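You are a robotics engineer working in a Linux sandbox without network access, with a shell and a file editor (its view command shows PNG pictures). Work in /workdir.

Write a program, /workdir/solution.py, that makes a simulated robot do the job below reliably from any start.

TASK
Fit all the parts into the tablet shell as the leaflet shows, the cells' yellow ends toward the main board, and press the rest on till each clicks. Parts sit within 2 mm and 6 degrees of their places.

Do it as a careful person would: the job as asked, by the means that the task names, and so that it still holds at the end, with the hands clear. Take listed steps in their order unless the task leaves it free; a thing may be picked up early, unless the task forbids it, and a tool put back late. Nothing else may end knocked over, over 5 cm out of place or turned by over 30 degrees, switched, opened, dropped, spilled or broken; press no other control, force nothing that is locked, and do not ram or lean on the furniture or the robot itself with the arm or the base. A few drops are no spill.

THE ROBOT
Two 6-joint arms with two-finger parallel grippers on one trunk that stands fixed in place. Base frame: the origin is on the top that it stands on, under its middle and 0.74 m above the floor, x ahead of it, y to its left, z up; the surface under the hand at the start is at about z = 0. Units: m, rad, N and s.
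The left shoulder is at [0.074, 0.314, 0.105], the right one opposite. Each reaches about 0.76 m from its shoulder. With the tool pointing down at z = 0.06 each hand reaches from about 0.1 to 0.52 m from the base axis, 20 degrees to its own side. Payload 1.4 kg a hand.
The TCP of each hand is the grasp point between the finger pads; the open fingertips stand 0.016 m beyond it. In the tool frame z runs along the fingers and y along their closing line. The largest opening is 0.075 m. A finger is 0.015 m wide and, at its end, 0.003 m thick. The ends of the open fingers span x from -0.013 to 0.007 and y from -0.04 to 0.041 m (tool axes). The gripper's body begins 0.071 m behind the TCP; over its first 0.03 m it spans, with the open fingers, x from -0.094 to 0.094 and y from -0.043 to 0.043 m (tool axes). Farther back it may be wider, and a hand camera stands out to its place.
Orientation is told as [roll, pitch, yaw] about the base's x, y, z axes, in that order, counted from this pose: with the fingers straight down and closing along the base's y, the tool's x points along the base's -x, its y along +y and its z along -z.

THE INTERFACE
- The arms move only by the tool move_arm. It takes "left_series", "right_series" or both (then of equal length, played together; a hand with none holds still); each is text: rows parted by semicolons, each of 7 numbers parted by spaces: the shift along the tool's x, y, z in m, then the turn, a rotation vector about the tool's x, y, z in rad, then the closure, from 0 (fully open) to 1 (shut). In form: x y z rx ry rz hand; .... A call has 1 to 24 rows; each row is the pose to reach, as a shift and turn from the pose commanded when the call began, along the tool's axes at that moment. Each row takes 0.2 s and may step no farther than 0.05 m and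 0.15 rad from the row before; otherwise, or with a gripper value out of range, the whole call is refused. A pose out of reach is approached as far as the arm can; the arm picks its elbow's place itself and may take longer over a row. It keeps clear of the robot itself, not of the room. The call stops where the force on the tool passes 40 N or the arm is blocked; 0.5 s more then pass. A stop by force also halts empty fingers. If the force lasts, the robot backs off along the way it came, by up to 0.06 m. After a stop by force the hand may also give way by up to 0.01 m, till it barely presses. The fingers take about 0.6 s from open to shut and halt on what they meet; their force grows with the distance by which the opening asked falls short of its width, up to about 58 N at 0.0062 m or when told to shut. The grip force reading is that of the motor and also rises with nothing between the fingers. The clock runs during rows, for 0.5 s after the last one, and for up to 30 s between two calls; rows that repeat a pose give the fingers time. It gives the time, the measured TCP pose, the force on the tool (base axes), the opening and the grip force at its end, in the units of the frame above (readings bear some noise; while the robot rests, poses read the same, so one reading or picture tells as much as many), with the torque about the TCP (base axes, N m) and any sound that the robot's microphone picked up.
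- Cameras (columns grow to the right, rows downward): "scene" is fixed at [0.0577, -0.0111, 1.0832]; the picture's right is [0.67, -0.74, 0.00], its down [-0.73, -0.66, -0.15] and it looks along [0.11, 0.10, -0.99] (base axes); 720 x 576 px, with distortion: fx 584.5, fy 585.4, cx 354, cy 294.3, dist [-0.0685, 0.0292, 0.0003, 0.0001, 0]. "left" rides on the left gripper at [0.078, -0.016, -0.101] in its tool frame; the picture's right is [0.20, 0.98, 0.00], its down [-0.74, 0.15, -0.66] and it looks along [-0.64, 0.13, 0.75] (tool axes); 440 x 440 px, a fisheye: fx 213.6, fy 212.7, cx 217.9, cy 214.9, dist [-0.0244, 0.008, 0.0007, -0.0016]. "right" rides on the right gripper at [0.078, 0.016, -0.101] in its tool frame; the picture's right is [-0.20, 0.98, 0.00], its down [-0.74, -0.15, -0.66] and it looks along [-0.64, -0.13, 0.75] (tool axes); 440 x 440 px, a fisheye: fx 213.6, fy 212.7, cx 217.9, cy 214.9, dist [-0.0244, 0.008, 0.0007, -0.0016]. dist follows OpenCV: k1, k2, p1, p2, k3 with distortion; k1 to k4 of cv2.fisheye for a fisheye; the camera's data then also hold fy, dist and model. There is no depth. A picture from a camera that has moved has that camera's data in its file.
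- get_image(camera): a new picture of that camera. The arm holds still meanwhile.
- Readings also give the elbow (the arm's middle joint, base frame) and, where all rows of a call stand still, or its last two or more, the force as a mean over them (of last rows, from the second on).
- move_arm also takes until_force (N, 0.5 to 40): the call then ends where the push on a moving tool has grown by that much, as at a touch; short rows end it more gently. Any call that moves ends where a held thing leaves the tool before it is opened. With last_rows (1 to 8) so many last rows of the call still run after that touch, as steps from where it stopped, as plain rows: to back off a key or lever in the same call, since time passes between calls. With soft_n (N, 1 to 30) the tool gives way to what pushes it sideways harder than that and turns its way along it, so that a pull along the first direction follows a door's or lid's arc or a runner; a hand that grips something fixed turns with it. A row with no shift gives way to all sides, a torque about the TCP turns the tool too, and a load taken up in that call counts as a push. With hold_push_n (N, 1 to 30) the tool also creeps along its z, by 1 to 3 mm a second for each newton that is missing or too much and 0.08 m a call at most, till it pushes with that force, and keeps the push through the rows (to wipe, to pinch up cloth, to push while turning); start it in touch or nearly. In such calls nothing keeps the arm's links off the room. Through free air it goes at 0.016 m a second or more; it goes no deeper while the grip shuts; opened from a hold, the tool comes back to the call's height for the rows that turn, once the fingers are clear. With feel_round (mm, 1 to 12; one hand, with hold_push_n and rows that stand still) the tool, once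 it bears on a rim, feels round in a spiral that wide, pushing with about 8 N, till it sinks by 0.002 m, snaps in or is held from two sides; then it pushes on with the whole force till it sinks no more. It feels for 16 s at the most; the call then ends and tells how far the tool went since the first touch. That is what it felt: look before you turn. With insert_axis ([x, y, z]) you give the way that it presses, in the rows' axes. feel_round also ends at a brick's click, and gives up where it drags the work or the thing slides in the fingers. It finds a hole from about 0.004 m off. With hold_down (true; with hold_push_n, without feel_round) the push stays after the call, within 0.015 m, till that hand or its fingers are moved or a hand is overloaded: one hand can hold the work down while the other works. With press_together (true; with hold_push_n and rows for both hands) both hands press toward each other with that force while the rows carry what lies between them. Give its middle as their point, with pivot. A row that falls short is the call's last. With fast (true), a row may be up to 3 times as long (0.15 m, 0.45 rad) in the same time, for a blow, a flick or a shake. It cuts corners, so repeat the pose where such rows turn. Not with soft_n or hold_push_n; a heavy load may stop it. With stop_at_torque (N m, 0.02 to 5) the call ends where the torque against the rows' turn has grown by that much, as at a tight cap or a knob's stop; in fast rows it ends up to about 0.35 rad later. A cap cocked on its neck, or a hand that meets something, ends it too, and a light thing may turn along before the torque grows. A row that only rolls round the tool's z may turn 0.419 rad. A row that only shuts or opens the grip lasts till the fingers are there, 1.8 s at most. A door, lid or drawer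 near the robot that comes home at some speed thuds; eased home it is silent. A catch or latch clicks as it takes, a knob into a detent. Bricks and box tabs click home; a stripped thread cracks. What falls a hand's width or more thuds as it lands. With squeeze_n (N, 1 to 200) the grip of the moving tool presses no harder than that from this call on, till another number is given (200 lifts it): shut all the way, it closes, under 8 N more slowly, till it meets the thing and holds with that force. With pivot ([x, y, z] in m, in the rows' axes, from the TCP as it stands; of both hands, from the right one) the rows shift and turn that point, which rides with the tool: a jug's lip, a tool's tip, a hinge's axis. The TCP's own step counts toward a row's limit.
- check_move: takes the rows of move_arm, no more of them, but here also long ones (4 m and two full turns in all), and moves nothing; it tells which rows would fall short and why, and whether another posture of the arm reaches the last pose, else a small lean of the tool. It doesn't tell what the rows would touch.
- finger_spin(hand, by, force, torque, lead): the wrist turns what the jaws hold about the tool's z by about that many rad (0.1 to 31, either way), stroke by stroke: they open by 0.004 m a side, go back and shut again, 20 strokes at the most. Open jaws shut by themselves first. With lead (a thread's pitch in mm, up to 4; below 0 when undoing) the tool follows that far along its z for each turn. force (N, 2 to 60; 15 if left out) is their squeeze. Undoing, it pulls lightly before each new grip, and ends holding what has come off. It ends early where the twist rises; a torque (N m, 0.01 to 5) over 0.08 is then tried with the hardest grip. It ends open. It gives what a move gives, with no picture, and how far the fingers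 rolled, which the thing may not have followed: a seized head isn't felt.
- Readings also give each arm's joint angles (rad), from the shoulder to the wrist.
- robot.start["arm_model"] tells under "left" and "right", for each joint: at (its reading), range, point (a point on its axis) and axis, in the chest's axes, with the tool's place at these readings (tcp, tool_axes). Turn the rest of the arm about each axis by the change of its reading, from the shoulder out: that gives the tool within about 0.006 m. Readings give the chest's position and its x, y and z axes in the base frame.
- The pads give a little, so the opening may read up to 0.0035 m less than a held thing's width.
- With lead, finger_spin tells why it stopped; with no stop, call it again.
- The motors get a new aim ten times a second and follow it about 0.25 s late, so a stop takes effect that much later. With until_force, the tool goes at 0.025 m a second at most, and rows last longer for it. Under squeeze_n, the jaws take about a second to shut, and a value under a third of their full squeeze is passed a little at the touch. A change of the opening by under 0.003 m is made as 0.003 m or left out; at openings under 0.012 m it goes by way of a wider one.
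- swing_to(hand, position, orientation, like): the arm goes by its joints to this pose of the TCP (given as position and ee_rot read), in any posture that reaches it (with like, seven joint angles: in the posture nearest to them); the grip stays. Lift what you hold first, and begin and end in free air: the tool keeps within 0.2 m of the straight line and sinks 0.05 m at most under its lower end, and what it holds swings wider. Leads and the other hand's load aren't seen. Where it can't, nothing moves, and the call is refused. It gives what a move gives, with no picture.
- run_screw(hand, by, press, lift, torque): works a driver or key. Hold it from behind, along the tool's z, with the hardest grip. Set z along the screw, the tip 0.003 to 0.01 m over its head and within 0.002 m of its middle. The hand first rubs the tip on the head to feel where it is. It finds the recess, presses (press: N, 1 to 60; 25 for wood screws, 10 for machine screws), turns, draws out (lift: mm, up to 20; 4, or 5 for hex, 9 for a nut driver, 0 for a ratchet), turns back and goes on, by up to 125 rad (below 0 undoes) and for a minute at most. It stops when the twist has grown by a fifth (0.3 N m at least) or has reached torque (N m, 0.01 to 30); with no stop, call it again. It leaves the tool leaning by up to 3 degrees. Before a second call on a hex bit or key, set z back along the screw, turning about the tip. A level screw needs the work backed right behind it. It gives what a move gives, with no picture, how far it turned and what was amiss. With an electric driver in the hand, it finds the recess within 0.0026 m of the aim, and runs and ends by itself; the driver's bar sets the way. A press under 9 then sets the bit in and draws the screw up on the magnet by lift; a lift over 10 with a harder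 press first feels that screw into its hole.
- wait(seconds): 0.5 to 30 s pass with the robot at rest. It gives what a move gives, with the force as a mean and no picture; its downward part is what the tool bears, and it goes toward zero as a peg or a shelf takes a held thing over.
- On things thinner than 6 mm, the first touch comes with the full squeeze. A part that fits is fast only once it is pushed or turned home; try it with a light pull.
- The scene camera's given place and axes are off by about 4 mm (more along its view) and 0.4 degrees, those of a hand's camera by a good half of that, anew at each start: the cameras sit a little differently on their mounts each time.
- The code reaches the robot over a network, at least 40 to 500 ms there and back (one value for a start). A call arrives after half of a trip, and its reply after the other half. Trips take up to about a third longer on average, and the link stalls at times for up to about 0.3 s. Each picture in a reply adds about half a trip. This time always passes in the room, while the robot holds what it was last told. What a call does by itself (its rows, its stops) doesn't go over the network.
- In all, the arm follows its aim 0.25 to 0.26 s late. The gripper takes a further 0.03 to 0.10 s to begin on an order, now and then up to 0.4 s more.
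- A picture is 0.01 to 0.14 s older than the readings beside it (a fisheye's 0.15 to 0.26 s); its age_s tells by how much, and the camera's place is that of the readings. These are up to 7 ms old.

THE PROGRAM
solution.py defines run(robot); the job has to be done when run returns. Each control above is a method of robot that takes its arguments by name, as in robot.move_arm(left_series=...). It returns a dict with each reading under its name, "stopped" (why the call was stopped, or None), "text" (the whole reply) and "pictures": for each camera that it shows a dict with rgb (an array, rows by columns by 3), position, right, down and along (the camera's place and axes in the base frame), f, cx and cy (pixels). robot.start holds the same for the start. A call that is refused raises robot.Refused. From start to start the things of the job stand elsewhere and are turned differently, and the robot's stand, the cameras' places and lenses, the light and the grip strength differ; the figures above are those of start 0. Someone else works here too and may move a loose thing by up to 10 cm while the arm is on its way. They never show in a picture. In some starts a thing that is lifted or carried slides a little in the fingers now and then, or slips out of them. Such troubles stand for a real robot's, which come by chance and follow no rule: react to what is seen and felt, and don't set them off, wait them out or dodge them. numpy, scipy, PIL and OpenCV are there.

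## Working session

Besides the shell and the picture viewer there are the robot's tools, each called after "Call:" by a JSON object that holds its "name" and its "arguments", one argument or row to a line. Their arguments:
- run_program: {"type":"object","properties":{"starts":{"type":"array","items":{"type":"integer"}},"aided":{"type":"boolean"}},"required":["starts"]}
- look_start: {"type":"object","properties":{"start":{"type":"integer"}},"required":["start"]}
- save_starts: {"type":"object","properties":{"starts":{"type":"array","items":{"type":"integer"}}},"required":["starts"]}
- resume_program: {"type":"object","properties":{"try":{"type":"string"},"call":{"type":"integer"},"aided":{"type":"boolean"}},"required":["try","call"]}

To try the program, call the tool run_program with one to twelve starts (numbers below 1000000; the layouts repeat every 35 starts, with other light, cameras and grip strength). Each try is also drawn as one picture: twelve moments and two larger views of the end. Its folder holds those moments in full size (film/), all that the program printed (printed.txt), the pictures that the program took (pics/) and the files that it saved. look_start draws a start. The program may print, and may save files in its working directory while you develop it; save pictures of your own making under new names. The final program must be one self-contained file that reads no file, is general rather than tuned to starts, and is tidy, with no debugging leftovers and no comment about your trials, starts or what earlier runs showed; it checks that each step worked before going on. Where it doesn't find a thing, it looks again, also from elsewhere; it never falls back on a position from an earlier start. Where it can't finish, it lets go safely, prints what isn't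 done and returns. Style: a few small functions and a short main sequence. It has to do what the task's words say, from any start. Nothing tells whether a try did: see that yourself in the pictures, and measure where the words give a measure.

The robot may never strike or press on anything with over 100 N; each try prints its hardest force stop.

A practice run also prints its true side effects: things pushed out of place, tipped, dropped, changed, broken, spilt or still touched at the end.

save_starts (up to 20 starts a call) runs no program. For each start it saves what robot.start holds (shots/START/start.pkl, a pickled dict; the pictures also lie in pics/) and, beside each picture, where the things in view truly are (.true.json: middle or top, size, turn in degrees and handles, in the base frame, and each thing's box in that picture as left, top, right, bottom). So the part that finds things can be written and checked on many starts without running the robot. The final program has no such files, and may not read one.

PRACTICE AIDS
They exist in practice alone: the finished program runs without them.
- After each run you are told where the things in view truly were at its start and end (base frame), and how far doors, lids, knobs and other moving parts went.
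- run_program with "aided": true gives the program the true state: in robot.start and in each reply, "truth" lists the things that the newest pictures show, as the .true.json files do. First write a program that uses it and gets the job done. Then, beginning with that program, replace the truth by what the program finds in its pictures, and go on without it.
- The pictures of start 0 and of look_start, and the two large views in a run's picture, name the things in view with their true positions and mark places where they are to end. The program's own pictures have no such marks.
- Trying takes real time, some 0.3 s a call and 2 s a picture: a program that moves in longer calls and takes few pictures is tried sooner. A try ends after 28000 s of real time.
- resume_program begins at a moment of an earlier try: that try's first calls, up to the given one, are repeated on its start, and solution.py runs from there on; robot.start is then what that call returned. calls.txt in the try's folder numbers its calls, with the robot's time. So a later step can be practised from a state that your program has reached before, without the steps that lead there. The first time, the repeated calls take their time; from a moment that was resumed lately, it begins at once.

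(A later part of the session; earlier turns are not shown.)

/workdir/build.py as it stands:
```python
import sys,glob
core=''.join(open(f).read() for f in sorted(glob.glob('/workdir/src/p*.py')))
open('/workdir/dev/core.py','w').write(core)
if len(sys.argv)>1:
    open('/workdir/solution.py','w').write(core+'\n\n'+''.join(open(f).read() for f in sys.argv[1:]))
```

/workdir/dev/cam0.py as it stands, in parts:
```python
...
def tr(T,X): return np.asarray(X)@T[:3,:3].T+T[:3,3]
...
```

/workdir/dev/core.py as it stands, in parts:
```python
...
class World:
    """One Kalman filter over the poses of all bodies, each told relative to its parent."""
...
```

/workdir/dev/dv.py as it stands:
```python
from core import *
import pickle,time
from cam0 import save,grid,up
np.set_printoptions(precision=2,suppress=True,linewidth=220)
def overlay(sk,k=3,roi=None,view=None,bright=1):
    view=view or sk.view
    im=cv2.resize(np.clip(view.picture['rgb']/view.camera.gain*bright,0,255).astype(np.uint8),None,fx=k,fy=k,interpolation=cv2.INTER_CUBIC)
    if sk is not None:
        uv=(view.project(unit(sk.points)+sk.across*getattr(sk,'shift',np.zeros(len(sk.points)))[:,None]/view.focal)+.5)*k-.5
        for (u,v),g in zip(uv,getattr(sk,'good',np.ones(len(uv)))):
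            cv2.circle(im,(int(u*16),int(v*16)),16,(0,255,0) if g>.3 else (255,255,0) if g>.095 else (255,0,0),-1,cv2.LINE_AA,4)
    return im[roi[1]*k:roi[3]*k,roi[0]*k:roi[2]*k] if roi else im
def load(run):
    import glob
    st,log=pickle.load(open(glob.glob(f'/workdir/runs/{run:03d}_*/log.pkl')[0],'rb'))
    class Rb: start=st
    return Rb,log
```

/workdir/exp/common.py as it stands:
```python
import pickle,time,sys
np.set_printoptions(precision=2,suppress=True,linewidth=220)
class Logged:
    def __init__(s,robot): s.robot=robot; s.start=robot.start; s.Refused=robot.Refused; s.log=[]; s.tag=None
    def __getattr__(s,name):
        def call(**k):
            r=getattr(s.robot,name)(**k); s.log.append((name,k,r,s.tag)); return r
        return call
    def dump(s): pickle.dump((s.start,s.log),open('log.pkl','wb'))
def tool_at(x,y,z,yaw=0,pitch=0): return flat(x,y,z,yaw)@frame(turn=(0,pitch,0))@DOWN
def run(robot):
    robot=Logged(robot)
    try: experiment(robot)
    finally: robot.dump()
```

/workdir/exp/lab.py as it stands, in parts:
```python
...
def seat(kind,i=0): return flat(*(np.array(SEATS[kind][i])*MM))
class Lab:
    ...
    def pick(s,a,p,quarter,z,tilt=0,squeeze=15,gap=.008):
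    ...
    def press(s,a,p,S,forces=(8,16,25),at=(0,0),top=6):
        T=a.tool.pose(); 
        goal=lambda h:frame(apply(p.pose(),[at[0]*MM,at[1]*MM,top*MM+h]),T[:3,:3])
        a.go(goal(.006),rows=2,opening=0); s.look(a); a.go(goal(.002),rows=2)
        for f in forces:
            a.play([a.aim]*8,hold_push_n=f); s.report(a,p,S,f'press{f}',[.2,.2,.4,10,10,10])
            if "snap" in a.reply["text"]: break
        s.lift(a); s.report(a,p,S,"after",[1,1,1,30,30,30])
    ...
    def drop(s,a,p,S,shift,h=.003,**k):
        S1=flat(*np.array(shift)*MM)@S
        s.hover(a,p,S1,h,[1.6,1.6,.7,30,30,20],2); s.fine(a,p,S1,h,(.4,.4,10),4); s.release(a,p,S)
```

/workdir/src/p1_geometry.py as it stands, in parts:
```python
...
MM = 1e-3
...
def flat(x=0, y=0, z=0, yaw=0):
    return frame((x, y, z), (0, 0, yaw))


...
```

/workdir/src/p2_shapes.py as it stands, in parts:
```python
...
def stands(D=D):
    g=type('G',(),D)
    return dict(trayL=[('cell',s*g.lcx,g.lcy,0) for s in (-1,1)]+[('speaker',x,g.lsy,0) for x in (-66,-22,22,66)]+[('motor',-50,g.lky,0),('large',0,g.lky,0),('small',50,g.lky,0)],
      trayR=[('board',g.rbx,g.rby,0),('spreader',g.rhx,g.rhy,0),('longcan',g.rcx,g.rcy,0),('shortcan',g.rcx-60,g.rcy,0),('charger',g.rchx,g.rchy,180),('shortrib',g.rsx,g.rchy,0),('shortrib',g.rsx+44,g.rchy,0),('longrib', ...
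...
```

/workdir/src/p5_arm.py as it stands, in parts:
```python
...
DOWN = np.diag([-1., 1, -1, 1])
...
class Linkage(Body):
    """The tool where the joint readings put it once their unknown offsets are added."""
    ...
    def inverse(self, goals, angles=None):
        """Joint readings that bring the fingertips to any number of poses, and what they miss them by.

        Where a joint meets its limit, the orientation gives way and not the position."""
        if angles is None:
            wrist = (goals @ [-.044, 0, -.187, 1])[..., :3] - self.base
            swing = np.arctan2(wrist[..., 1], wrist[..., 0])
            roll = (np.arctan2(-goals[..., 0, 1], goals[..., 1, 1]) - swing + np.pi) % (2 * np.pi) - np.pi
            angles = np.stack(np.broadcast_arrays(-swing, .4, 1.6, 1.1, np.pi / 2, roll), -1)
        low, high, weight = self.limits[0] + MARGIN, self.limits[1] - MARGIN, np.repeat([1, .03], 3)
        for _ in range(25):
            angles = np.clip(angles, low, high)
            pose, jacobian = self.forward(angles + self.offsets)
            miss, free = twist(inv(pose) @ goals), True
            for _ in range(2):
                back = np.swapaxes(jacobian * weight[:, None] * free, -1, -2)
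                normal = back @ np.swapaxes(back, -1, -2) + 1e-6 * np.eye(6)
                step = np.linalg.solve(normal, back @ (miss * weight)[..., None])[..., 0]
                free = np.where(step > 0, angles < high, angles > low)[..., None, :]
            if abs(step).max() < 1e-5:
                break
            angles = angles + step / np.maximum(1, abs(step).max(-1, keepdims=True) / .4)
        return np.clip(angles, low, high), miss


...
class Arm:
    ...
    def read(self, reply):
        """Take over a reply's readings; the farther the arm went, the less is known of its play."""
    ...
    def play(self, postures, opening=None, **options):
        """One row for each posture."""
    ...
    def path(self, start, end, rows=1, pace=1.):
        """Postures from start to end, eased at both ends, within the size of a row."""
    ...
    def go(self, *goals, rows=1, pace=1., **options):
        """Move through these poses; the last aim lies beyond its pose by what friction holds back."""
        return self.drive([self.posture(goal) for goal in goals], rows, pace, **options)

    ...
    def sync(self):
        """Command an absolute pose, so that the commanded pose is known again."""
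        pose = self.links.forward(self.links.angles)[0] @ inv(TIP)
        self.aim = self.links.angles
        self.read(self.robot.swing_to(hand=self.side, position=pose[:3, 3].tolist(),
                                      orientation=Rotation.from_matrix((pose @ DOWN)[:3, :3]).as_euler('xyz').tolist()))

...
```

```bash
cd /workdir; python3 - <<'E'
import re
s=open('src/p5_arm.py').read()
s=s.replace("roll = (np.arctan2(-goals[..., 0, 1], goals[..., 1, 1]) - swing + np.pi) % (2 * np.pi) - np.pi","roll = (swing - np.arctan2(-goals[..., 0, 1], goals[..., 1, 1]) + np.pi) % (2 * np.pi) - np.pi")
open('src/p5_arm.py','w').write(s)
E
python3 build.py exp/common.py exp/lab.py exp/e5.py; cd dev; cat > t19.py <<'E'
from dv import *
exec(open('../exp/common.py').read()); exec(open('../exp/lab.py').read())
st=pickle.load(open('../shots/1/start.pkl','rb'))
w=World(); K=Linkage(w,st['arm_model']['right'],np.array(st['chest position'])); K.offsets=np.array([.036,-.045,.04,-.048,0,.043])
shell=flat(.311,-.0085,0,-np.pi/2); tr=flat(.343,-.269,0,np.radians(-88))
src={k:tr@flat(x*MM,y*MM,.012,np.radians(a)) for k,x,y,a in stands()['trayR'][::-1]}
src['board']=flat(.17,-.222,0,np.radians(-104)); src['cell']=flat(.139,-.042,0,np.radians(135))
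for k,T in src.items():
  for q in range(4):
    G=flat(yaw=q*np.pi/2)@DOWN
    a,m=K.inverse(np.array([T@G,shell@seat(k,-1)@G]))
    print(k,q,a[:,[3,5]].ravel(),norm(m[:,3:],axis=1))
E
python3 t19.py
```

```text
longrib 0 [1.04 1.27 1.09 1.94] [0.   0.33]
longrib 1 [ 1.1  -0.16  1.18  0.76] [0. 0.]
longrib 2 [ 1.03 -1.61  1.19 -0.66] [0. 0.]
longrib 3 [ 1.06  1.94  1.09 -1.94] [0.79 0.22]
shortrib 0 [0.99 1.33 1.08 1.94] [0.   0.19]
shortrib 1 [ 0.97 -0.03  1.18  0.62] [0. 0.]
shortrib 2 [ 0.99 -1.39  1.18 -0.8 ] [0. 0.]
shortrib 3 [ 0.95 -1.94  1.09 -1.94] [0.73 0.35]
charger 0 [ 0.98 -1.11  1.03  1.94] [0.   0.42]
charger 1 [ 0.96 -1.94  1.09  0.86] [0.53 0.  ]
charger 2 [ 0.99  1.65  1.12 -0.54] [0. 0.]
charger 3 [ 0.97  0.23  1.03 -1.94] [0.  0.1]
shortcan 0 [0.98 1.65 1.13 1.94] [0.   0.19]
shortcan 1 [1.01 0.19 1.27 0.61] [0. 0.]
shortcan 2 [ 0.99 -1.2   1.26 -0.81] [0. 0.]
shortcan 3 [ 0.97 -1.94  1.15 -1.94] [0.68 0.38]
longcan 0 [0.98 1.42 1.21 1.94] [0.   0.27]
longcan 1 [1.   0.01 1.38 0.69] [0. 0.]
longcan 2 [ 0.98 -1.4   1.38 -0.75] [0. 0.]
longcan 3 [ 0.98 -1.94  1.22 -1.94] [0.83 0.32]
spreader 0 [1.01 1.53 1.17 1.94] [0.   0.23]
spreader 1 [1.07 0.08 1.32 0.65] [0. 0.]
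spreader 2 [ 1.02 -1.34  1.32 -0.78] [0. 0.]
spreader 3 [ 1.05 -1.94  1.19 -1.94] [0.83 0.35]
board 0 [1.13 1.94 1.15 1.94] [0.08 0.24]
board 1 [0.98 0.62 1.29 0.66] [0. 0.]
board 2 [ 0.98 -0.58  1.29 -0.77] [0. 0.]
board 3 [ 1.12 -1.94  1.16 -1.94] [0.04 0.34]
cell 0 [ 0.94 -0.99  1.03  1.94] [0.   0.25]
cell 1 [1.01 1.94 1.11 0.69] [1.18 0.  ]
cell 2 [ 0.92  1.86  1.11 -0.72] [0. 0.]
cell 3 [ 0.95  0.38  1.03 -1.94] [0.   0.27]
```

```bash
cd /workdir; cat > exp/e5.py <<'E'
def experiment(robot):
    s=Lab(robot); L,R=s.L,s.R; P=s.parts
    L.go(tool_at(.3,.28,.09))
    for q4 in (1.4,1.44,1.47,1.5,1.52):
        q=L.aim.copy(); q[3]=q4; L.play(L.path(L.aim,q)); print(q4,L.links.angles,'reach' in L.reply['text'])
    L.sync(); L.go(tool_at(.25,.35,.09))
    R.go(tool_at(.25,-.25,.08))
    for p,S,q,z,ats,top in ((P['board'][0],seat('board'),2,.3,[(0,0),(-45,4),(45,4)],1.5),(P['charger'][0],seat('charger'),2,0,[(-9,0)],1.5),(P['cell'][0],seat('cell',1),2,1.5,[(0,0)],4.5),
        (P['longcan'][0],seat('longcan'),2,0,[(0,0)],2),(P['shortcan'][0],seat('shortcan'),2,0,[(0,0)],2),
        (P['longrib'][0],seat('longrib'),1,-.5,[(0,50),(0,-50)],2),(P['shortrib'][0],seat('shortrib',1),1,-.5,[(0,11),(0,-11)],2),(P['spreader'][0],seat('spreader'),2,-1,[(0,0),(-24,0),(22,0)],1)):
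      try:
        s.pick(R,p,q,z); s.drop(R,p,S,(0,0),.004)
        for at in ats:
            s.press(R,p,S,(10,20,30),at,top)
            if p.kind=='board' and 'snap' in str([l[2].get('text') for l in robot.log[-8:]]): break
      except Exception as e: print('FAILED',repr(e))
E
python3 build.py exp/common.py exp/lab.py exp/e5.py
```

```text
(no output)
```

Call:
{"name": "run_program", "arguments": {
  "starts": [1]
}}

```text
start 1: the program ran to its end; ended at 435 s after 387 calls; force stops 0; side effects: none; picture: runs/011_start1/film.png
truly, at the start (base frame, m): battery cell middle [0.285, 0.42, 0.006], turned -137.0 degrees; battery cell middle [0.139, -0.042, 0.002], turned 135.0 degrees; main board middle [0.17, -0.222, 0.002], turned -104.0 degrees; short ribbon middle [0.262, -0.29, 0.013], turned -88.0 degrees; short ribbon middle [0.264, -0.334, 0.013], turned -88.0 degrees; speaker box middle [0.32, 0.311, 0.015], turned -90.0 degrees; speaker box middle [0.32, 0.267, 0.015], turned -90.0 degrees; speaker box middle [0.32, 0.223, 0.015], turned -90.0 degrees; speaker box middle [0.32, 0.179, 0.015], turned -90.0 degrees; large camera middle [0.25, 0.245, 0.015], turned -90.0 degrees; small camera middle [0.25, 0.195, 0.015], turned -90.0 degrees; vibration motor middle [0.25, 0.295, 0.014], turned -90.0 degrees; charging board middle [0.259, -0.224, 0.014], turned 92.0 degrees; long ribbon middle [0.399, -0.332, 0.013], turned -88.0 degrees; long shield can middle [0.329, -0.274, 0.013], turned -88.0 degrees; short shield can middle [0.327, -0.214, 0.013], turned -88.0 degrees
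truly, at the end (base frame, m): battery cell middle [0.285, 0.42, 0.006], turned -137.0 degrees; battery cell middle [0.302, -0.053, 0.021], turned -89.0 degrees; main board middle [0.363, -0.01, 0.021], turned -90.0 degrees; short ribbon middle [0.34, -0.05, 0.025], turned -91.0 degrees; short ribbon middle [0.263, -0.334, 0.013], turned -88.0 degrees; speaker box middle [0.32, 0.311, 0.015], turned -90.0 degrees; speaker box middle [0.32, 0.267, 0.015], turned -90.0 degrees; speaker box middle [0.32, 0.223, 0.015], turned -90.0 degrees; speaker box middle [0.32, 0.179, 0.015], turned -90.0 degrees; large camera middle [0.25, 0.245, 0.015], turned -90.0 degrees; small camera middle [0.25, 0.195, 0.015], turned -90.0 degrees; vibration motor middle [0.25, 0.295, 0.014], turned -90.0 degrees; charging board middle [0.248, -0.01, 0.02], turned -90.0 degrees; long ribbon middle [0.399, -0.332, 0.013], turned -88.0 degrees; long shield can middle [0.356, 0.007, 0.022], turned -50.0 degrees; short shield can middle [0.369, -0.032, 0.023], turned -90.0 degrees
 part 0.77/42 cpu 0.03
   grasp err [ 0.22  0.95  0.69 -7.03  2.23  0.57] sup 0.66 part 0.81/41 cpu 0.03
   grasp err [ 0.11  0.32 -0.44 -2.82  1.17 -0.36] sup 0.66 part 0.86/41 cpu 0.03
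   closed 0.0171 13.2 [ 1.  -0.5  0. ] None t 371.8
   in hand [  0.29  -0.36  -0.71   5.48   3.31 -13.15] before [-0.11  0.31 -0.44  2.82  1.17 -0.36] sup (np.float64(0.21428571428571427), np.int64(27)) 0.0
   seat err [-0.3  -0.68 -3.1  -4.94  2.83 -1.8 ] sup 0.82 part 0.12/24 cpu 0.11
   seat err [-0.3  -0.55 -3.03 -2.51  2.79  0.29] sup 0.82 part 0.19/26 cpu 0.11
   seat err [-0.28 -0.5  -3.09  0.5   3.74 -0.34] sup 0.81 part 0.15/26 cpu 0.12
   fine [-0.28 -0.5  -3.09  0.5   3.74 -0.34]
   fine [-0.22 -0.44 -3.15  3.79  5.45 -0.61]
   fine [-0.18 -0.41 -3.15  3.52  5.34 -0.92]
   fine [-0.15 -0.4  -3.14  3.26  5.13 -1.33]
   fine [-0.13 -0.39 -3.11  3.91  4.98 -1.81]
   open: off [-0.36 -0.28  0.94  2.57 -6.27  9.86] tip [0.87 1.01 0.27] F [1.6 1.7 3.4] w 0.0038 sup 0.08 None []
   left: off [-0.48  0.27  0.92 -1.77  1.45  8.85] tip [ 2.83  0.86 20.05] F [-0.3 -0.3 -1.8] w 0.0038 sup 0.37 None []
   press10: off [ -0.87   0.43   0.47 -15.95   3.51   6.8 ] tip [ 1.58  1.58 -2.11] F [0.  0.9 8.3] w 0.0 sup 0.28 None []
   press20: off [ -1.2    0.31  -0.1  -30.14   6.18   2.51] tip [ 1.64  1.35 -3.25] F [-0.5  2.3 17.2] w 0.0 sup 0.38 None ['heard: snap, pop']
   after: off [ -2.45   0.13   0.36 -37.53  26.28  21.24] tip [-2.23 -0.   29.62] F [-0.4 -0.7 -0.8] w 0.0 sup 0.52 None []
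   press10: off [ -4.39   0.41  -1.3  -37.88  40.41  20.99] tip [-27.52   0.56  -1.92] F [1.3 2.4 8.1] w 0.0 sup 0.61 None []
   press20: off [ -4.55   0.33  -1.28 -38.64  42.13  18.97] tip [-27.51   0.58  -1.87] F [-0.6  0.2 14.2] w 0.0 sup 0.58 None []
   press30: off [ -4.67   0.28  -1.33 -38.01  44.12  18.43] tip [-27.52   0.58  -1.84] F [-3.3 -0.1 24.3] w 0.0 sup 0.51 None []
   after: off [ -4.72   1.3   -1.49 -47.39  60.01 -15.58] tip [-27.92  -3.54   0.13] F [1.8 1.5 0.9] w 0.0 sup 0.46 None []
   press10: off [ -4.6    1.04  -0.2  -64.    24.52 -17.76] tip [15.99  1.64  0.04] F [1.2 2.4 8.1] w 0.0 sup 0.25 None []
   press20: off [ -4.67   0.99   0.28 -82.25   8.4  -21.94] tip [15.98  1.8   0.07] F [-1.1  2.9 15.1] w 0.0 sup 0.26 None []
   press30: off [ -4.92   0.92   0.74 -87.27  -6.77 -26.36] tip [15.97  1.94  0.01] F [-4.5  0.4 25.7] w 0.0 sup 0.44 None []
   after: off [ -5.88   0.9    0.84 -94.57 -17.21 -26.07] tip [17.98  1.93 10.59] F [-0.2  0.3  0.9] w 0.0 sup 0.37 None []
```

```bash
cd /workdir; cut -c1-190 runs/011_start1/printed.txt | grep -v "grasp err\|hover err\|seat err" | awk '!(/fine/ && prev ~ /fine/){ if (prevfine) print prevfine; prevfine=""; } {if ($0 ~ /fine/) prevfine=$0; else print; prev=$0}' | sed 's/np.float64//; s/np.int64//'| head -150
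```

```text
1.4 [ 0.09 -0.01  1.91  1.4   1.55  0.1 ] False
1.44 [ 0.09 -0.01  1.91  1.44  1.55  0.1 ] False
1.47 [ 0.09 -0.01  1.91  1.47  1.55  0.1 ] False
1.5 [ 0.09 -0.01  1.91  1.49  1.55  0.1 ] False
1.52 [ 0.09 -0.01  1.91  1.49  1.55  0.1 ] False
PICK board
   closed 0.0311 13.6 [0.6 0.5 2.1] None t 23.5
   in hand [-0.62  0.09  0.04  9.4   9.72  2.24] before [-0.83 -0.22  0.17  2.55  7.82  0.43] sup ((0.7966101694915254), (235)) 0.0311
   fine [ 0.09  0.22 -0.    2.37  1.93 -0.55]
   open: off [ -0.22  -0.02   1.83 -22.46  -7.24   0.38] tip [ 2.12 -1.05  2.04] F [ 0.3 -0.6  0.4] w 0.0353 sup 0.82 None []
   left: off [ -0.49   0.05   1.44 -24.79  -7.02  -0.42] tip [ 3.27 -1.38 30.81] F [1.4 0.9 0.1] w 0.0353 sup 0.87 None []
   press10: off [ -0.41   0.54   0.83 -19.55   2.74   2.02] tip [-0.77  0.68  1.81] F [1.6 2.7 9.5] w 0.0 sup 0.89 None []
   press20: off [ -0.34   0.25  -0.16 -16.58   5.75   1.43] tip [-0.72  0.27  0.85] F [-0.3  1.2 16.4] w 0.0 sup 0.88 None ['heard: snap']
   after: off [ -0.39   0.17  -0.32 -20.26   4.38   3.53] tip [-1.23 -2.77 34.65] F [0.5 0.1 0.4] w 0.0 sup 0.85 None []
PICK charger
   closed 0.0154 13.8 [ 0.8 -0.3  1.2] None t 61.5
   in hand [ 0.16  0.41  0.66 -2.69 -0.15  4.66] before [ 0.04  0.45  0.52 -0.17  3.53  1.89] sup ((0.5684210526315789), (94)) 0.0154
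   fine [  0.21  -0.37   1.12 -10.32  23.79  -1.64]
   open: off [ 1.13 -0.4   3.94 -9.56 29.97  1.2 ] tip [-0.33 -0.72  3.85] F [-0.1 -0.7  0.5] w 0.0192 sup 0.32 None []
   left: off [ 0.88 -0.33  3.99 -7.35 30.75  3.52] tip [-1.46  0.05 31.34] F [-0.6 -0.3 -1.2] w 0.0192 sup 0.68 None []
   press10: off [ 0.85  0.13  3.29 -9.33 43.99 -2.01] tip [-7.81  0.01  5.37] F [1.7 2.2 8.3] w 0.0 sup 0.54 None []
   press20: off [ 0.72 -0.01  2.45 -5.91 52.15 -6.83] tip [-8.12 -0.22  4.36] F [-1.1  1.9 18.1] w 0.0 sup 0.57 None ['heard: snap']
   after: off [  0.35  -0.09   1.89 -21.44  58.9   10.62] tip [-9.22 -1.04 45.25] F [-0.9  0.7  0.5] w 0.0 sup 0.72 None []
PICK cell
   closed 0.0655 14.7 [ 0.6 -2.1  2.4] None t 113.9
   in hand [ -1.74   0.61  -0.02  -2.16 -36.    -4.78] before [ 0.19  0.39  0.13 -1.64  1.69  5.27] sup ((0.8152173913043478), (91)) 0.0655
   fine [-0.06  0.33  1.88 -1.34  4.68 -3.16]
   open: off [ -0.13   0.9    4.16 -29.52  47.31   1.74] tip [ 2.82 -1.23  8.4 ] F [-0.6 -0.7  0.6] w 0.0693 sup 0.55 None []
   left: off [ -0.94   0.49   3.22 -59.71  68.15  20.02] tip [ 2.95 -1.35 37.07] F [-0.1 -0.5 -1.3] w 0.0693 sup 0.55 None []
   press10: off [ -0.7    0.95   2.29 -65.83  73.38  48.24] tip [-0.03 -4.56  5.15] F [-0.5  2.   9.3] w 0.0 sup 0.67 None []
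   press20: off [ -0.76   1.13   2.02 -64.18  64.34  49.14] tip [-0.04 -4.49  5.13] F [-2.9  1.  17.1] w 0.0 sup 0.70 None []
   press30: off [ -0.86   1.22   1.8  -61.63  59.08  49.64] tip [-0.05 -4.48  5.13] F [-3.5  1.  27.4] w 0.0 sup 0.66 None []
   after: off [  0.63   1.55   0.19 -30.77  69.05  58.68] tip [-0.01 -4.   23.85] F [1.  0.4 0. ] w 0.0 sup 0.77 None []
PICK longcan
   closed 0.0154 12.0 [-0.2 -0.4  0.8] None t 161.7
   in hand [  0.12  -0.04   0.16 -12.98  -7.21  -1.63] before [ 0.49 -0.58  0.31  3.48  1.33 -2.1 ] sup ((0.75), (23)) 0.0154
   fine [ 2.96 -1.5  -1.56  4.74  3.66 -5.65]
   open: off [  3.39  -1.13   1.81   0.46   6.01 -14.78] tip [ 2.86 -1.25  2.46] F [ 0.4  0.4 -0.4] w 0.0038 sup 0.04 None []
   left: off [ 3.37 -1.78  1.44 -4.13  2.16 -4.12] tip [ 5.19 -2.68 34.05] F [ 0.8  0.6 -0.3] w 0.0038 sup 0.43 None []
   press10: off [  3.26  -2.28   1.    -2.36   7.59 -10.82] tip [ 5.32 -2.93  1.83] F [0.2 1.4 7.7] w 0.0 sup 0.26 None []
   press20: off [ 3.34 -2.49  0.62 -1.47 15.18 -5.8 ] tip [ 5.32 -2.93  1.84] F [-1.3  1.6 15.5] w 0.0 sup 0.30 None []
   press30: off [ 3.38 -2.69  0.52 -2.36 22.75 -9.02] tip [ 5.32 -2.89  1.9 ] F [-4.4  0.6 25.1] w 0.0 sup 0.39 None []
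   after: off [  4.54  -2.82  -0.34  -3.54  37.63 -40.07] tip [ 4.45 -7.07  7.64] F [1.1 0.8 1.2] w 0.0 sup 0.32 None []
PICK shortcan
   closed 0.0154 12.6 [-1.4 -1.   0.9] None t 207.8
   in hand [-0.33  0.09  0.48 -5.63 -6.01 -0.45] before [ 0.31 -0.85  0.42  5.35  3.09 -0.69] sup ((0.8095238095238095), (20)) 0.0154
   fine [-0.42  0.41 -0.85  0.17  1.25 -1.46]
   open: off [ 0.16  0.28  2.14 -0.55 -1.75  3.6 ] tip [0.39 0.41 2.91] F [-0.1 -0.6  0.3] w 0.0192 sup 0.33 None []
   left: off [ 0.1  -0.11  2.03  0.12 -7.52 -1.46] tip [ 0.07  0.68 33.21] F [ 0.6 -0.7 -0.7] w 0.0192 sup 0.71 None []
   press10: off [ 0.09 -0.16  1.6   0.49 -9.56 -0.53] tip [0.28 0.41 1.65] F [1.  1.6 8. ] w 0.0 sup 0.42 None ['heard: snap']
   after: off [  0.38  -0.14   1.01  -4.61 -21.15   0.66] tip [-0.5   0.18 55.92] F [-1.7 -1.8 -0.8] w 0.0 sup 0.97 None []
PICK longrib
   closed 0.0 10.0 [-1.2 -0.7  0.2] None t 252.4
   in hand [ -0.39  -2.3   -0.44   7.2   -9.   -21.39] before [ 0.06 -0.02 -0.13 -0.44  0.74 -2.05] sup ((0.29545454545454547), (43)) 0.0
   fine [-0.04  0.67  1.6   8.04 21.67  2.15]
   open: off [ 0.13  0.86  5.42 10.05 20.8   6.67] tip [0.87 1.58 6.15] F [-0.7 -0.4  0. ] w 0.0038 sup 0.20 None []
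   left: off [ 0.28  1.11  5.6   4.98 20.25  6.59] tip [ 0.77  1.42 36.81] F [ 0.8  0.8 -0.8] w 0.0038 sup 0.38 None []
   press10: off [ 0.67  1.68  5.58 32.31 14.95  2.72] tip [ 1.69 52.82  0.37] F [3.9 1.1 7.7] w 0.0 sup 0.23 None []
   press20: off [ 0.94  1.63  5.49 27.38 12.31 -1.6 ] tip [ 1.68 52.8   0.41] F [ 2.2 -1.2 15.4] w 0.0 sup 0.25 None []
   press30: off [ 1.02  1.57  5.48 29.25 12.08  0.63] tip [ 1.67 52.77  0.45] F [ 0.5 -3.  25.3] w 0.0 sup 0.30 None []
   after: off [  1.05   1.68   5.   -21.55  -2.87  -2.47] tip [ 0.24 49.61  8.76] F [1.  0.7 1.2] w 0.0 sup 0.23 None []
   press10: off [  1.04   1.9    5.56 -41.74   1.23   1.34] tip [ -0.77 -49.59   0.25] F [1.1 0.9 6.5] w 0.0 sup 0.67 None []
   press20: off [  1.09   1.86   5.47 -38.4    3.59   6.95] tip [ -0.77 -49.63   0.27] F [ 1.4 -0.9 17.6] w 0.0 sup 0.33 None []
   press30: off [  1.13   1.83   5.39 -35.79   4.69  11.65] tip [ -0.85 -49.68   0.31] F [ 1.2 -4.1 26.1] w 0.0 sup 0.00 None []
   after: off [  0.64   2.52   5.83 -55.68   4.12 -17.91] tip [  4.22 -47.47  19.24] F [ 0.5 -0.9  0.8] w 0.0 sup 0.38 None []
PICK shortrib
   closed 0.0109 26.7 [ 0.  -0.1  0. ] None t 316.4
   in hand [-0.09  0.89  0.74 -0.36  2.49 -1.39] before [ 0.45 -0.23  0.65  0.48 -0.75 -1.57] sup ((0.4666666666666667), (44)) 0.0109
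   fine [ 0.29  0.07 -0.3   2.71  2.22  0.06]
   open: off [ 0.04 -0.47  2.9  14.41  4.66 -5.55] tip [-0.43  0.28  3.34] F [-1.1 -0.4  0.1] w 0.015 sup 0.55 None []
   left: off [ 0.09 -0.4   2.92 15.99  5.3  -7.59] tip [-1.62  1.74 33.12] F [-1.5 -0.9 -1.4] w 0.015 sup 0.89 None []
   press10: off [ 0.07 -0.5   2.48  8.19  7.15 -2.95] tip [-0.02 10.58  3.33] F [2.4 0.5 8.8] w 0.0 sup 0.69 None []
   press20: off [ 0.03 -0.43  2.16 -6.19  7.8  -8.64] tip [-0.25 10.77  2.54] F [ 0.9 -0.6 15.5] w 0.0 sup 0.80 None ['heard: snap']
   after: off [  0.06  -0.34   1.78 -21.79   4.19  -6.99] tip [ 1.75 11.42 38.83] F [-0.7 -0.2  0.2] w 0.0 sup 0.94 None []
   press10: off [  0.19  -0.26   1.53 -16.79  10.19 -14.1 ] tip [ -1.34 -11.96   3.67] F [2.1 1.  8.2] w 0.0 sup 0.57 None []
   press20: off [  0.22  -0.26   1.48 -15.94   8.14 -15.82] tip [ -1.62 -11.92   3.7 ] F [ 1.1 -2.  16.9] w 0.0 sup 0.46 None []
   press30: off [  0.19  -0.29   1.42 -15.12   5.81 -19.73] tip [ -1.79 -11.91   3.69] F [-0.3 -2.8 25.2] w 0.0 sup 0.75 None []
   after: off [ -0.28  -0.22   1.75   8.45  14.41 -21.51] tip [  0.64 -10.84  20.61] F [0.9 0.1 0.4] w 0.0 sup 0.85 None []
PICK spreader
   closed 0.0171 13.2 [ 1.  -0.5  0. ] None t 371.8
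   in hand [  0.29  -0.36  -0.71   5.48   3.31 -13.15] before [-0.11  0.31 -0.44  2.82  1.17 -0.36] sup ((0.21428571428571427), (27)) 0.0
   fine [-0.13 -0.39 -3.11  3.91  4.98 -1.81]
   open: off [-0.36 -0.28  0.94  2.57 -6.27  9.86] tip [0.87 1.01 0.27] F [1.6 1.7 3.4] w 0.0038 sup 0.08 None []
   left: off [-0.48  0.27  0.92 -1.77  1.45  8.85] tip [ 2.83  0.86 20.05] F [-0.3 -0.3 -1.8] w 0.0038 sup 0.37 None []
   press10: off [ -0.87   0.43   0.47 -15.95   3.51   6.8 ] tip [ 1.58  1.58 -2.11] F [0.  0.9 8.3] w 0.0 sup 0.28 None []
   press20: off [ -1.2    0.31  -0.1  -30.14   6.18   2.51] tip [ 1.64  1.35 -3.25] F [-0.5  2.3 17.2] w 0.0 sup 0.38 None ['heard: snap, pop']
   after: off [ -2.45   0.13   0.36 -37.53  26.28  21.24] tip [-2.23 -0.   29.62] F [-0.4 -0.7 -0.8] w 0.0 sup 0.52 None []
   press10: off [ -4.39   0.41  -1.3  -37.88  40.41  20.99] tip [-27.52   0.56  -1.92] F [1.3 2.4 8.1] w 0.0 sup 0.61 None []
   press20: off [ -4.55   0.33  -1.28 -38.64  42.13  18.97] tip [-27.51   0.58  -1.87] F [-0.6  0.2 14.2] w 0.0 sup 0.58 None []
   press30: off [ -4.67   0.28  -1.33 -38.01  44.12  18.43] tip [-27.52   0.58  -1.84] F [-3.3 -0.1 24.3] w 0.0 sup 0.51 None []
   after: off [ -4.72   1.3   -1.49 -47.39  60.01 -15.58] tip [-27.92  -3.54   0.13] F [1.8 1.5 0.9] w 0.0 sup 0.46 None []
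   press10: off [ -4.6    1.04  -0.2  -64.    24.52 -17.76] tip [15.99  1.64  0.04] F [1.2 2.4 8.1] w 0.0 sup 0.25 None []
   press20: off [ -4.67   0.99   0.28 -82.25   8.4  -21.94] tip [15.98  1.8   0.07] F [-1.1  2.9 15.1] w 0.0 sup 0.26 None []
   press30: off [ -4.92   0.92   0.74 -87.27  -6.77 -26.36] tip [15.97  1.94  0.01] F [-4.5  0.4 25.7] w 0.0 sup 0.44 None []
   after: off [ -5.88   0.9    0.84 -94.57 -17.21 -26.07] tip [17.98  1.93 10.59] F [-0.2  0.3  0.9] w 0.0 sup 0.37 None []
```

```bash
cd /workdir/dev; python3 - <<'E'
from dv import *
R,log=load(11)
for i,l in enumerate(log):
    t=l[2].get('text','')
    x=[a for a in t.split('\n') if a and not a.startswith(('left_','right_','chest','t:','The picture','picture'))]
    if l[0]!='get_image' and x and 'went since' not in x[0]: print(i,l[0],l[2].get('t'),str(x)[:230])
pw=None
for i,l in enumerate(log):
    w=l[2].get('right_grip_width')
    if w is not None and (pw is None or abs(w-pw)>.0008): print((i,w,l[2]['right_grasp_force']),end=' ')
    if w is not None: pw=w
E
ls ../runs/011_start1/snap* | wc -l; ls ../runs/011_start1/ ../runs/011_start1/film| grep -v snap
```

```text
4 move_arm 4.2 ["left joints allow a turn about the tool's z of: [2.269, -2.094]"]
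5 move_arm 5.4 ["left joints allow a turn about the tool's z of: [2.269, -2.094]"]
6 move_arm 6.4 ["left joints allow a turn about the tool's z of: [2.269, -2.094]"]
7 move_arm 7.4 ["left joints allow a turn about the tool's z of: [1.92, -1.571]"]
8 move_arm 8.3 ["left joints allow a turn about the tool's z of: [1.396, -1.047]"]
9 move_arm 9.3 ["left joints allow a turn about the tool's z of: [0.873, -0.698]"]
11 move_arm 11.9 ["left joints allow a turn about the tool's z of: [1.92, -2.443]"]
12 move_arm 13.7 ["right joints allow a turn about the tool's z of: [1.92, -2.443]"]
13 move_arm 17.6 ["right joints allow a turn about the tool's z of: [0.175, -1.396]"]
15 move_arm 19.3 ["right joints allow a turn about the tool's z of: [0.0, -1.222]"]
17 move_arm 21.1 ["right joints allow a turn about the tool's z of: [0.0, -1.396]"]
19 move_arm 23.5 ["right joints allow a turn about the tool's z of: [0.0, -1.396]"]
20 move_arm 24.9 ["right joints allow a turn about the tool's z of: [0.175, -1.396]"]
22 move_arm 28.2 ["right joints allow a turn about the tool's z of: [2.967, -1.222]"]
24 move_arm 30.0 ["right joints allow a turn about the tool's z of: [2.967, -1.222]"]
26 move_arm 31.7 ["right joints allow a turn about the tool's z of: [2.967, -1.222]"]
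28 move_arm 33.4 ["right joints allow a turn about the tool's z of: [2.967, -1.222]"]
30 move_arm 35.1 ["right joints allow a turn about the tool's z of: [2.967, -1.222]"]
32 move_arm 37.0 ["right joints allow a turn about the tool's z of: [2.967, -1.222]"]
34 move_arm 38.6 ["right joints allow a turn about the tool's z of: [2.967, -1.222]"]
35 move_arm 41.0 ["right joints allow a turn about the tool's z of: [2.967, -1.222]"]
37 move_arm 43.9 ["right joints allow a turn about the tool's z of: [2.967, -1.222]", 'heard: snap']
39 move_arm 45.8 ["right joints allow a turn about the tool's z of: [2.967, -1.222]"]
42 move_arm 52.1 ["right joints allow a turn about the tool's z of: [1.396, -2.967]"]
43 move_arm 55.7 ["right joints allow a turn about the tool's z of: [0.349, -4.014]"]
45 move_arm 57.4 ["right joints allow a turn about the tool's z of: [0.349, -4.014]"]
47 move_arm 59.3 ["right joints allow a turn about the tool's z of: [0.349, -4.014]"]
49 move_arm 61.5 ["right joints allow a turn about the tool's z of: [0.349, -4.014]"]
50 move_arm 63.0 ["right joints allow a turn about the tool's z of: [0.349, -4.014]"]
52 move_arm 68.3 ["right joints allow a turn about the tool's z of: [1.92, -2.443]"]
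53 move_arm 71.7 ["right joints allow a turn about the tool's z of: [2.618, -1.396]"]
55 move_arm 73.5 ["right joints allow a turn about the tool's z of: [2.793, -1.396]"]
57 move_arm 75.2 ["right joints allow a turn about the tool's z of: [2.618, -1.396]"]
59 move_arm 76.9 ["right joints allow a turn about the tool's z of: [2.618, -1.396]"]
61 move_arm 78.6 ["right joints allow a turn about the tool's z of: [2.618, -1.396]"]
63 move_arm 80.3 ["right joints allow a turn about the tool's z of: [2.618, -1.396]"]
65 move_arm 82.0 ["right joints allow a turn about the tool's z of: [2.618, -1.396]"]
67 move_arm 83.7 ["right joints allow a turn about the tool's z of: [2.618, -1.396]"]
69 move_arm 85.4 ["right joints allow a turn about the tool's z of: [2.618, -1.396]"]
71 move_arm 87.1 ["right joints allow a turn about the tool's z of: [2.618, -1.396]"]
73 move_arm 88.9 ["right joints allow a turn about the tool's z of: [2.618, -1.396]"]
75 move_arm 90.6 ["right joints allow a turn about the tool's z of: [2.618, -1.571]"]
76 move_arm 93.0 ["right joints allow a turn about the tool's z of: [2.618, -1.571]"]
78 move_arm 95.9 ["right joints allow a turn about the tool's z of: [2.618, -1.571]", 'heard: snap']
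80 move_arm 97.8 ["right joints allow a turn about the tool's z of: [2.618, -1.571]"]
83 move_arm 104.3 ["right joints allow a turn about the tool's z of: [0.524, -3.84]"]
84 move_arm 106.3 ["right joints allow a turn about the tool's z of: [0.0, -4.189]"]
86 move_arm 108.0 ["right joints allow a turn about the tool's z of: [0.175, -4.189]"]
88 move_arm 109.7 ["right joints allow a turn about the tool's z of: [0.175, -4.189]"]
90 move_arm 111.5 ["right joints allow a turn about the tool's z of: [0.175, -4.189]"]
92 move_arm 113.9 ["right joints allow a turn about the tool's z of: [0.175, -4.189]"]
93 move_arm 115.3 ["right joints allow a turn about the tool's z of: [0.175, -4.189]"]
95 move_arm 120.7 ["right joints allow a turn about the tool's z of: [2.618, -1.571]"]
96 move_arm 122.4 ["right joints allow a turn about the tool's z of: [2.967, -1.222]"]
98 move_arm 124.2 ["right joints allow a turn about the tool's z of: [2.967, -1.222]"]
100 move_arm 126.0 ["right joints allow a turn about the tool's z of: [2.967, -1.222]"]
102 move_arm 127.7 ["right joints allow a turn about the tool's z of: [2.967, -1.222]"]
104 move_arm 129.4 ["right joints allow a turn about the tool's z of: [2.967, -1.222]"]
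106 move_arm 131.1 ["right joints allow a turn about the tool's z of: [2.967, -1.222]"]
108 move_arm 132.8 ["right joints allow a turn about the tool's z of: [2.967, -1.222]"]
110 move_arm 134.5 ["right joints allow a turn about the tool's z of: [2.967, -1.222]"]
112 move_arm 136.2 ["right joints allow a turn about the tool's z of: [2.967, -1.222]"]
114 move_arm 138.3 ["right joints allow a turn about the tool's z of: [2.967, -1.222]"]
116 move_arm 140.0 ["right joints allow a turn about the tool's z of: [2.967, -1.222]"]
117 move_arm 142.4 ["right joints allow a turn about the tool's z of: [2.967, -1.222]"]
119 move_arm 145.3 ["right joints allow a turn about the tool's z of: [2.967, -1.222]"]
121 move_arm 148.2 ["right joints allow a turn about the tool's z of: [2.967, -1.222]"]
123 move_arm 150.2 ["right joints allow a turn about the tool's z of: [2.967, -1.222]"]
126 move_arm 154.2 ["right joints allow a turn about the tool's z of: [3.665, -0.524]"]
128 move_arm 155.9 ["right joints allow a turn about the tool's z of: [3.665, -0.524]"]
130 move_arm 157.6 ["right joints allow a turn about the tool's z of: [3.665, -0.524]"]
132 move_arm 159.4 ["right joints allow a turn about the tool's z of: [3.665, -0.524]"]
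134 move_arm 161.7 ["right joints allow a turn about the tool's z of: [3.665, -0.524]"]
135 move_arm 163.1 ["right joints allow a turn about the tool's z of: [3.665, -0.524]"]
137 move_arm 167.0 ["right joints allow a turn about the tool's z of: [2.967, -1.222]", 'stopped in row 10 (right hand): the held thing left the tool; the commanded pose is now the measured one']
139 move_arm 168.8 ["right joints allow a turn about the tool's z of: [2.967, -1.222]"]
141 move_arm 170.6 ["right joints allow a turn about the tool's z of: [2.793, -1.222]"]
143 move_arm 172.3 ["right joints allow a turn about the tool's z of: [2.793, -1.222]"]
145 move_arm 174.0 ["right joints allow a turn about the tool's z of: [2.967, -1.222]"]
147 move_arm 175.7 ["right joints allow a turn about the tool's z of: [2.967, -1.222]"]
149 move_arm 177.4 ["right joints allow a turn about the tool's z of: [2.967, -1.222]"]
151 move_arm 179.1 ["right joints allow a turn about the tool's z of: [2.967, -1.222]"]
153 move_arm 180.8 ["right joints allow a turn about the tool's z of: [2.967, -1.222]"]
155 move_arm 182.7 ["right joints allow a turn about the tool's z of: [2.967, -1.222]"]
157 move_arm 184.4 ["right joints allow a turn about the tool's z of: [2.967, -1.222]"]
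159 move_arm 186.1 ["right joints allow a turn about the tool's z of: [2.967, -1.222]"]
161 move_arm 187.8 ["right joints allow a turn about the tool's z of: [2.967, -1.222]"]
162 move_arm 190.2 ["right joints allow a turn about the tool's z of: [2.967, -1.222]"]
164 move_arm 193.1 ["right joints allow a turn about the tool's z of: [2.967, -1.222]"]
166 move_arm 196.0 ["right joints allow a turn about the tool's z of: [2.967, -1.222]"]
168 move_arm 197.9 ["right joints allow a turn about the tool's z of: [2.967, -1.222]"]
171 move_arm 202.0 ["right joints allow a turn about the tool's z of: [3.491, -0.873]"]
173 move_arm 203.7 ["right joints allow a turn about the tool's z of: [3.491, -0.873]"]
175 move_arm 205.5 ["right joints allow a turn about the tool's z of: [3.491, -0.873]"]
177 move_arm 207.8 ["right joints allow a turn about the tool's z of: [3.491, -0.873]"]
178 move_arm 209.3 ["right joints allow a turn about the tool's z of: [3.491, -0.873]"]
180 move_arm 211.8 ["right joints allow a turn about the tool's z of: [2.967, -1.222]"]
182 move_arm 213.6 ["right joints allow a turn about the tool's z of: [2.967, -1.222]"]
184 move_arm 215.4 ["right joints allow a turn about the tool's z of: [2.967, -1.222]"]
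186 move_arm 217.1 ["right joints allow a turn about the tool's z of: [2.967, -1.222]"]
188 move_arm 218.8 ["right joints allow a turn about the tool's z of: [2.967, -1.222]"]
190 move_arm 220.5 ["right joints allow a turn about the tool's z of: [2.967, -1.222]"]
192 move_arm 222.2 ["right joints allow a turn about the tool's z of: [2.967, -1.222]"]
194 move_arm 223.9 ["right joints allow a turn about the tool's z of: [2.967, -1.222]"]
196 move_arm 225.6 ["right joints allow a turn about the tool's z of: [2.967, -1.222]"]
198 move_arm 227.6 ["right joints allow a turn about the tool's z of: [2.967, -1.222]"]
200 move_arm 229.3 ["right joints allow a turn about the tool's z of: [2.967, -1.222]"]
202 move_arm 231.3 ["right joints allow a turn about the tool's z of: [2.967, -1.222]"]
204 move_arm 233.1 ["right joints allow a turn about the tool's z of: [2.967, -1.222]"]
205 move_arm 235.4 ["right joints allow a turn about the tool's z of: [2.967, -1.222]", 'heard: snap']
207 move_arm 237.5 ["right joints allow a turn about the tool's z of: [0.0, -1.222]"]
210 move_arm 243.2 ["right joints allow a turn about the tool's z of: [2.269, -1.92]"]
212 move_arm 244.8 ["right joints allow a turn about the tool's z of: [2.269, -1.92]"]
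214 move_arm 246.7 ["right joints allow a turn about the tool's z of: [2.269, -1.92]"]
216 move_arm 248.3 ["right joints allow a turn about the tool's z of: [2.269, -1.92]"]
218 move_arm 249.9 ["right joints allow a turn about the tool's z of: [2.269, -1.92]"]
220 move_arm 252.4 ["right joints allow a turn about the tool's z of: [2.269, -1.92]"]
221 move_arm 253.8 ["right joints allow a turn about the tool's z of: [2.269, -1.92]"]
223 move_arm 257.2 ["right joints allow a turn about the tool's z of: [1.222, -2.967]"]
225 move_arm 259.1 ["right joints allow a turn about the tool's z of: [1.222, -2.967]"]
227 move_arm 260.8 ["right joints allow a turn about the tool's z of: [1.222, -2.793]"]
229 move_arm 262.5 ["right joints allow a turn about the tool's z of: [1.222, -2.793]"]
231 move_arm 264.3 ["right joints allow a turn about the tool's z of: [1.222, -2.967]"]
233 move_arm 266.0 ["right joints allow a turn about the tool's z of: [1.222, -2.967]"]
235 move_arm 267.7 ["right joints allow a turn about the tool's z of: [1.222, -2.967]"]
237 move_arm 269.5 ["right joints allow a turn about the tool's z of: [1.222, -2.967]"]
239 move_arm 271.2 ["right joints allow a turn about the tool's z of: [1.222, -2.967]"]
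241 move_arm 272.9 ["right joints allow a turn about the tool's z of: [1.222, -2.967]"]
243 move_arm 274.7 ["right joints allow a turn about the tool's z of: [1.396, -2.793]"]
245 move_arm 276.4 ["right joints allow a turn about the tool's z of: [1.396, -2.793]"]
246 move_arm 278.8 ["right joints allow a turn about the tool's z of: [1.396, -2.793]"]
248 move_arm 281.7 ["right joints allow a turn about the tool's z of: [1.396, -2.793]"]
250 move_arm 284.7 ["right joints allow a turn about the tool's z of: [1.396, -2.793]"]
252 move_arm 286.6 ["right joints allow a turn about the tool's z of: [1.396, -2.793]"]
255 move_arm 289.6 ["right joints allow a turn about the tool's z of: [1.222, -2.967]"]
257 move_arm 291.3 ["right joints allow a turn about the tool's z of: [1.222, -2.967]"]
258 move_arm 293.7 ["right joints allow a turn about the tool's z of: [1.222, -2.967]"]
260 move_arm 296.6 ["right joints allow a turn about the tool's z of: [1.222, -2.967]"]
262 move_arm 299.5 ["right joints allow a turn about the tool's z of: [1.222, -2.967]"]
264 move_arm 301.4 ["right joints allow a turn about the tool's z of: [1.222, -2.967]"]
267 move_arm 305.8 ["right joints allow a turn about the tool's z of: [2.269, -2.094]"]
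269 move_arm 307.4 ["right joints allow a turn about the tool's z of: [2.094, -2.094]"]
271 move_arm 309.3 ["right joints allow a turn about the tool's z of: [2.094, -2.094]"]
273 move_arm 310.9 ["right joints allow a turn about the tool's z of: [2.094, -2.094]"]
275 move_arm 312.6 ["right joints allow a turn about the tool's z of: [2.094, -2.094]"]
277 move_arm 314.2 ["right joints allow a turn about the tool's z of: [2.094, -2.094]"]
279 move_arm 316.4 ["right joints allow a turn about the tool's z of: [2.094, -2.094]"]
280 move_arm 317.8 ["right joints allow a turn about the tool's z of: [2.094, -2.094]"]
282 move_arm 320.8 ["right joints allow a turn about the tool's z of: [1.396, -2.793]"]
284 move_arm 322.7 ["right joints allow a turn about the tool's z of: [1.396, -2.793]"]
286 move_arm 324.5 ["right joints allow a turn about the tool's z of: [1.396, -2.793]"]
288 move_arm 326.2 ["right joints allow a turn about the tool's z of: [1.396, -2.793]"]
290 move_arm 328.0 ["right joints allow a turn about the tool's z of: [1.396, -2.793]"]
292 move_arm 329.7 ["right joints allow a turn about the tool's z of: [1.396, -2.793]"]
294 move_arm 331.5 ["right joints allow a turn about the tool's z of: [1.396, -2.793]"]
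296 move_arm 333.2 ["right joints allow a turn about the tool's z of: [1.396, -2.793]"]
297 move_arm 335.6 ["right joints allow a turn about the tool's z of: [1.396, -2.793]"]
299 move_arm 338.6 ["right joints allow a turn about the tool's z of: [1.396, -2.793]", 'heard: snap']
301 move_arm 340.5 ["right joints allow a turn about the tool's z of: [1.396, -2.793]"]
304 move_arm 343.2 ["right joints allow a turn about the tool's z of: [1.396, -2.793]"]
306 move_arm 345.0 ["right joints allow a turn about the tool's z of: [1.396, -2.793]"]
307 move_arm 347.4 ["right joints allow a turn about the tool's z of: [1.396, -2.793]"]
309 move_arm 350.3 ["right joints allow a turn about the tool's z of: [1.396, -2.793]"]
311 move_arm 353.3 ["right joints allow a turn about the tool's z of: [1.396, -2.793]"]
313 move_arm 355.2 ["right joints allow a turn about the tool's z of: [1.396, -2.793]", 'heard: pop']
316 move_arm 361.1 ["right joints allow a turn about the tool's z of: [3.491, -0.698]"]
318 move_arm 362.8 ["right joints allow a turn about the tool's z of: [3.491, -0.698]"]
320 move_arm 364.6 ["right joints allow a turn about the tool's z of: [3.491, -0.698]"]
322 move_arm 366.3 ["right joints allow a turn about the tool's z of: [3.491, -0.698]"]
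324 move_arm 367.9 ["right joints allow a turn about the tool's z of: [3.491, -0.698]"]
326 move_arm 369.5 ["right joints allow a turn about the tool's z of: [3.491, -0.698]"]
328 move_arm 371.8 ["right joints allow a turn about the tool's z of: [3.491, -0.698]"]
329 move_arm 373.1 ["right joints allow a turn about the tool's z of: [3.491, -0.698]", 'stopped in row 3 (right hand): the held thing left the tool; the commanded pose is now the measured one']
331 move_arm 376.0 ["right joints allow a turn about the tool's z of: [2.967, -1.222]"]
333 move_arm 377.8 ["right joints allow a turn about the tool's z of: [2.967, -1.222]"]
335 move_arm 379.5 ["right joints allow a turn about the tool's z of: [2.967, -1.222]"]
337 move_arm 381.2 ["right joints allow a turn about the tool's z of: [2.967, -1.222]"]
339 move_arm 383.0 ["right joints allow a turn about the tool's z of: [2.967, -1.222]"]
341 move_arm 384.7 ["right joints allow a turn about the tool's z of: [2.967, -1.222]"]
343 move_arm 386.4 ["right joints allow a turn about the tool's z of: [2.967, -1.222]"]
345 move_arm 388.1 ["right joints allow a turn about the tool's z of: [2.967, -1.222]"]
347 move_arm 389.8 ["right joints allow a turn about the tool's z of: [2.967, -1.222]"]
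349 move_arm 391.7 ["right joints allow a turn about the tool's z of: [2.967, -1.222]"]
351 move_arm 393.4 ["right joints allow a turn about the tool's z of: [2.967, -1.222]"]
353 move_arm 395.2 ["right joints allow a turn about the tool's z of: [2.967, -1.222]"]
355 move_arm 396.9 ["right joints allow a turn about the tool's z of: [2.967, -1.222]"]
356 move_arm 399.3 ["right joints allow a turn about the tool's z of: [2.967, -1.222]"]
358 move_arm 402.2 ["right joints allow a turn about the tool's z of: [2.967, -1.222]", 'heard: snap, pop']
360 move_arm 404.1 ["right joints allow a turn about the tool's z of: [0.698, -1.222]"]
363 move_arm 406.8 ["right joints allow a turn about the tool's z of: [2.967, -1.222]"]
365 move_arm 408.6 ["right joints allow a turn about the tool's z of: [2.967, -1.222]"]
366 move_arm 410.9 ["right joints allow a turn about the tool's z of: [2.967, -1.222]"]
368 move_arm 413.9 ["right joints allow a turn about the tool's z of: [2.967, -1.222]"]
370 move_arm 416.8 ["right joints allow a turn about the tool's z of: [2.967, -1.222]"]
372 move_arm 418.7 ["right joints allow a turn about the tool's z of: [2.967, -1.222]"]
375 move_arm 421.4 ["right joints allow a turn about the tool's z of: [2.967, -1.222]"]
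377 move_arm 423.1 ["right joints allow a turn about the tool's z of: [2.967, -1.222]"]
378 move_arm 425.5 ["right joints allow a turn about the tool's z of: [2.967, -1.222]"]
380 move_arm 428.4 ["right joints allow a turn about the tool's z of: [2.967, -1.222]"]
382 move_arm 431.3 ["right joints allow a turn about the tool's z of: [2.967, -1.222]"]
384 move_arm 433.2 ["right joints allow a turn about the tool's z of: [2.967, -1.222]"]
(0, 0.0749, 0.1) (13, 0.0399, 0.1) (19, 0.0311, 13.6) (28, 0.0353, 0.1) (32, 0.022, 0.0) (34, 0.0, 5.2) (42, 0.0241, 0.0) (49, 0.0154, 13.8) (69, 0.0192, 0.1) (73, 0.0, 21.1) (83, 0.0738, 0.1) (92, 0.0655, 14.7) (110, 0.0693, 0.0) (114, 0.0522, 0.0) (116, 0.0262, 0.1) (117, 0.0, 25.2) (126, 0.0241, 0.1) (134, 0.0154, 12.0) (137, 0.0, 31.2) (155, 0.0038, 0.1) (159, 0.0, 30.6) (171, 0.0241, 0.1) (177, 0.0154, 12.6) (198, 0.0192, 0.1) (202, 0.0, 24.5) (210, 0.0199, 0.0) (220, 0.0, 10.0) (239, 0.0038, 0.1) (243, 0.0, 30.5) (267, 0.0199, 0.1) (279, 0.0109, 26.7) (290, 0.015, 0.0) (294, 0.0, 40.8) (316, 0.0259, 0.0) (328, 0.0171, 13.2) (329, 0.0, 0.1) (349, 0.0038, 0.2) (353, 0.0, 30.5) 74
../runs/011_start1/:
calls.txt
film
film.png
log.pkl
pics
printed.txt
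solution.py

../runs/011_start1/film:
00_0s.png
01_24s.png
02_47s.png
03_68s.png
04_89s.png
05_121s.png
06_150s.png
07_190s.png
08_238s.png
09_297s.png
10_366s.png
11_435s.png
```

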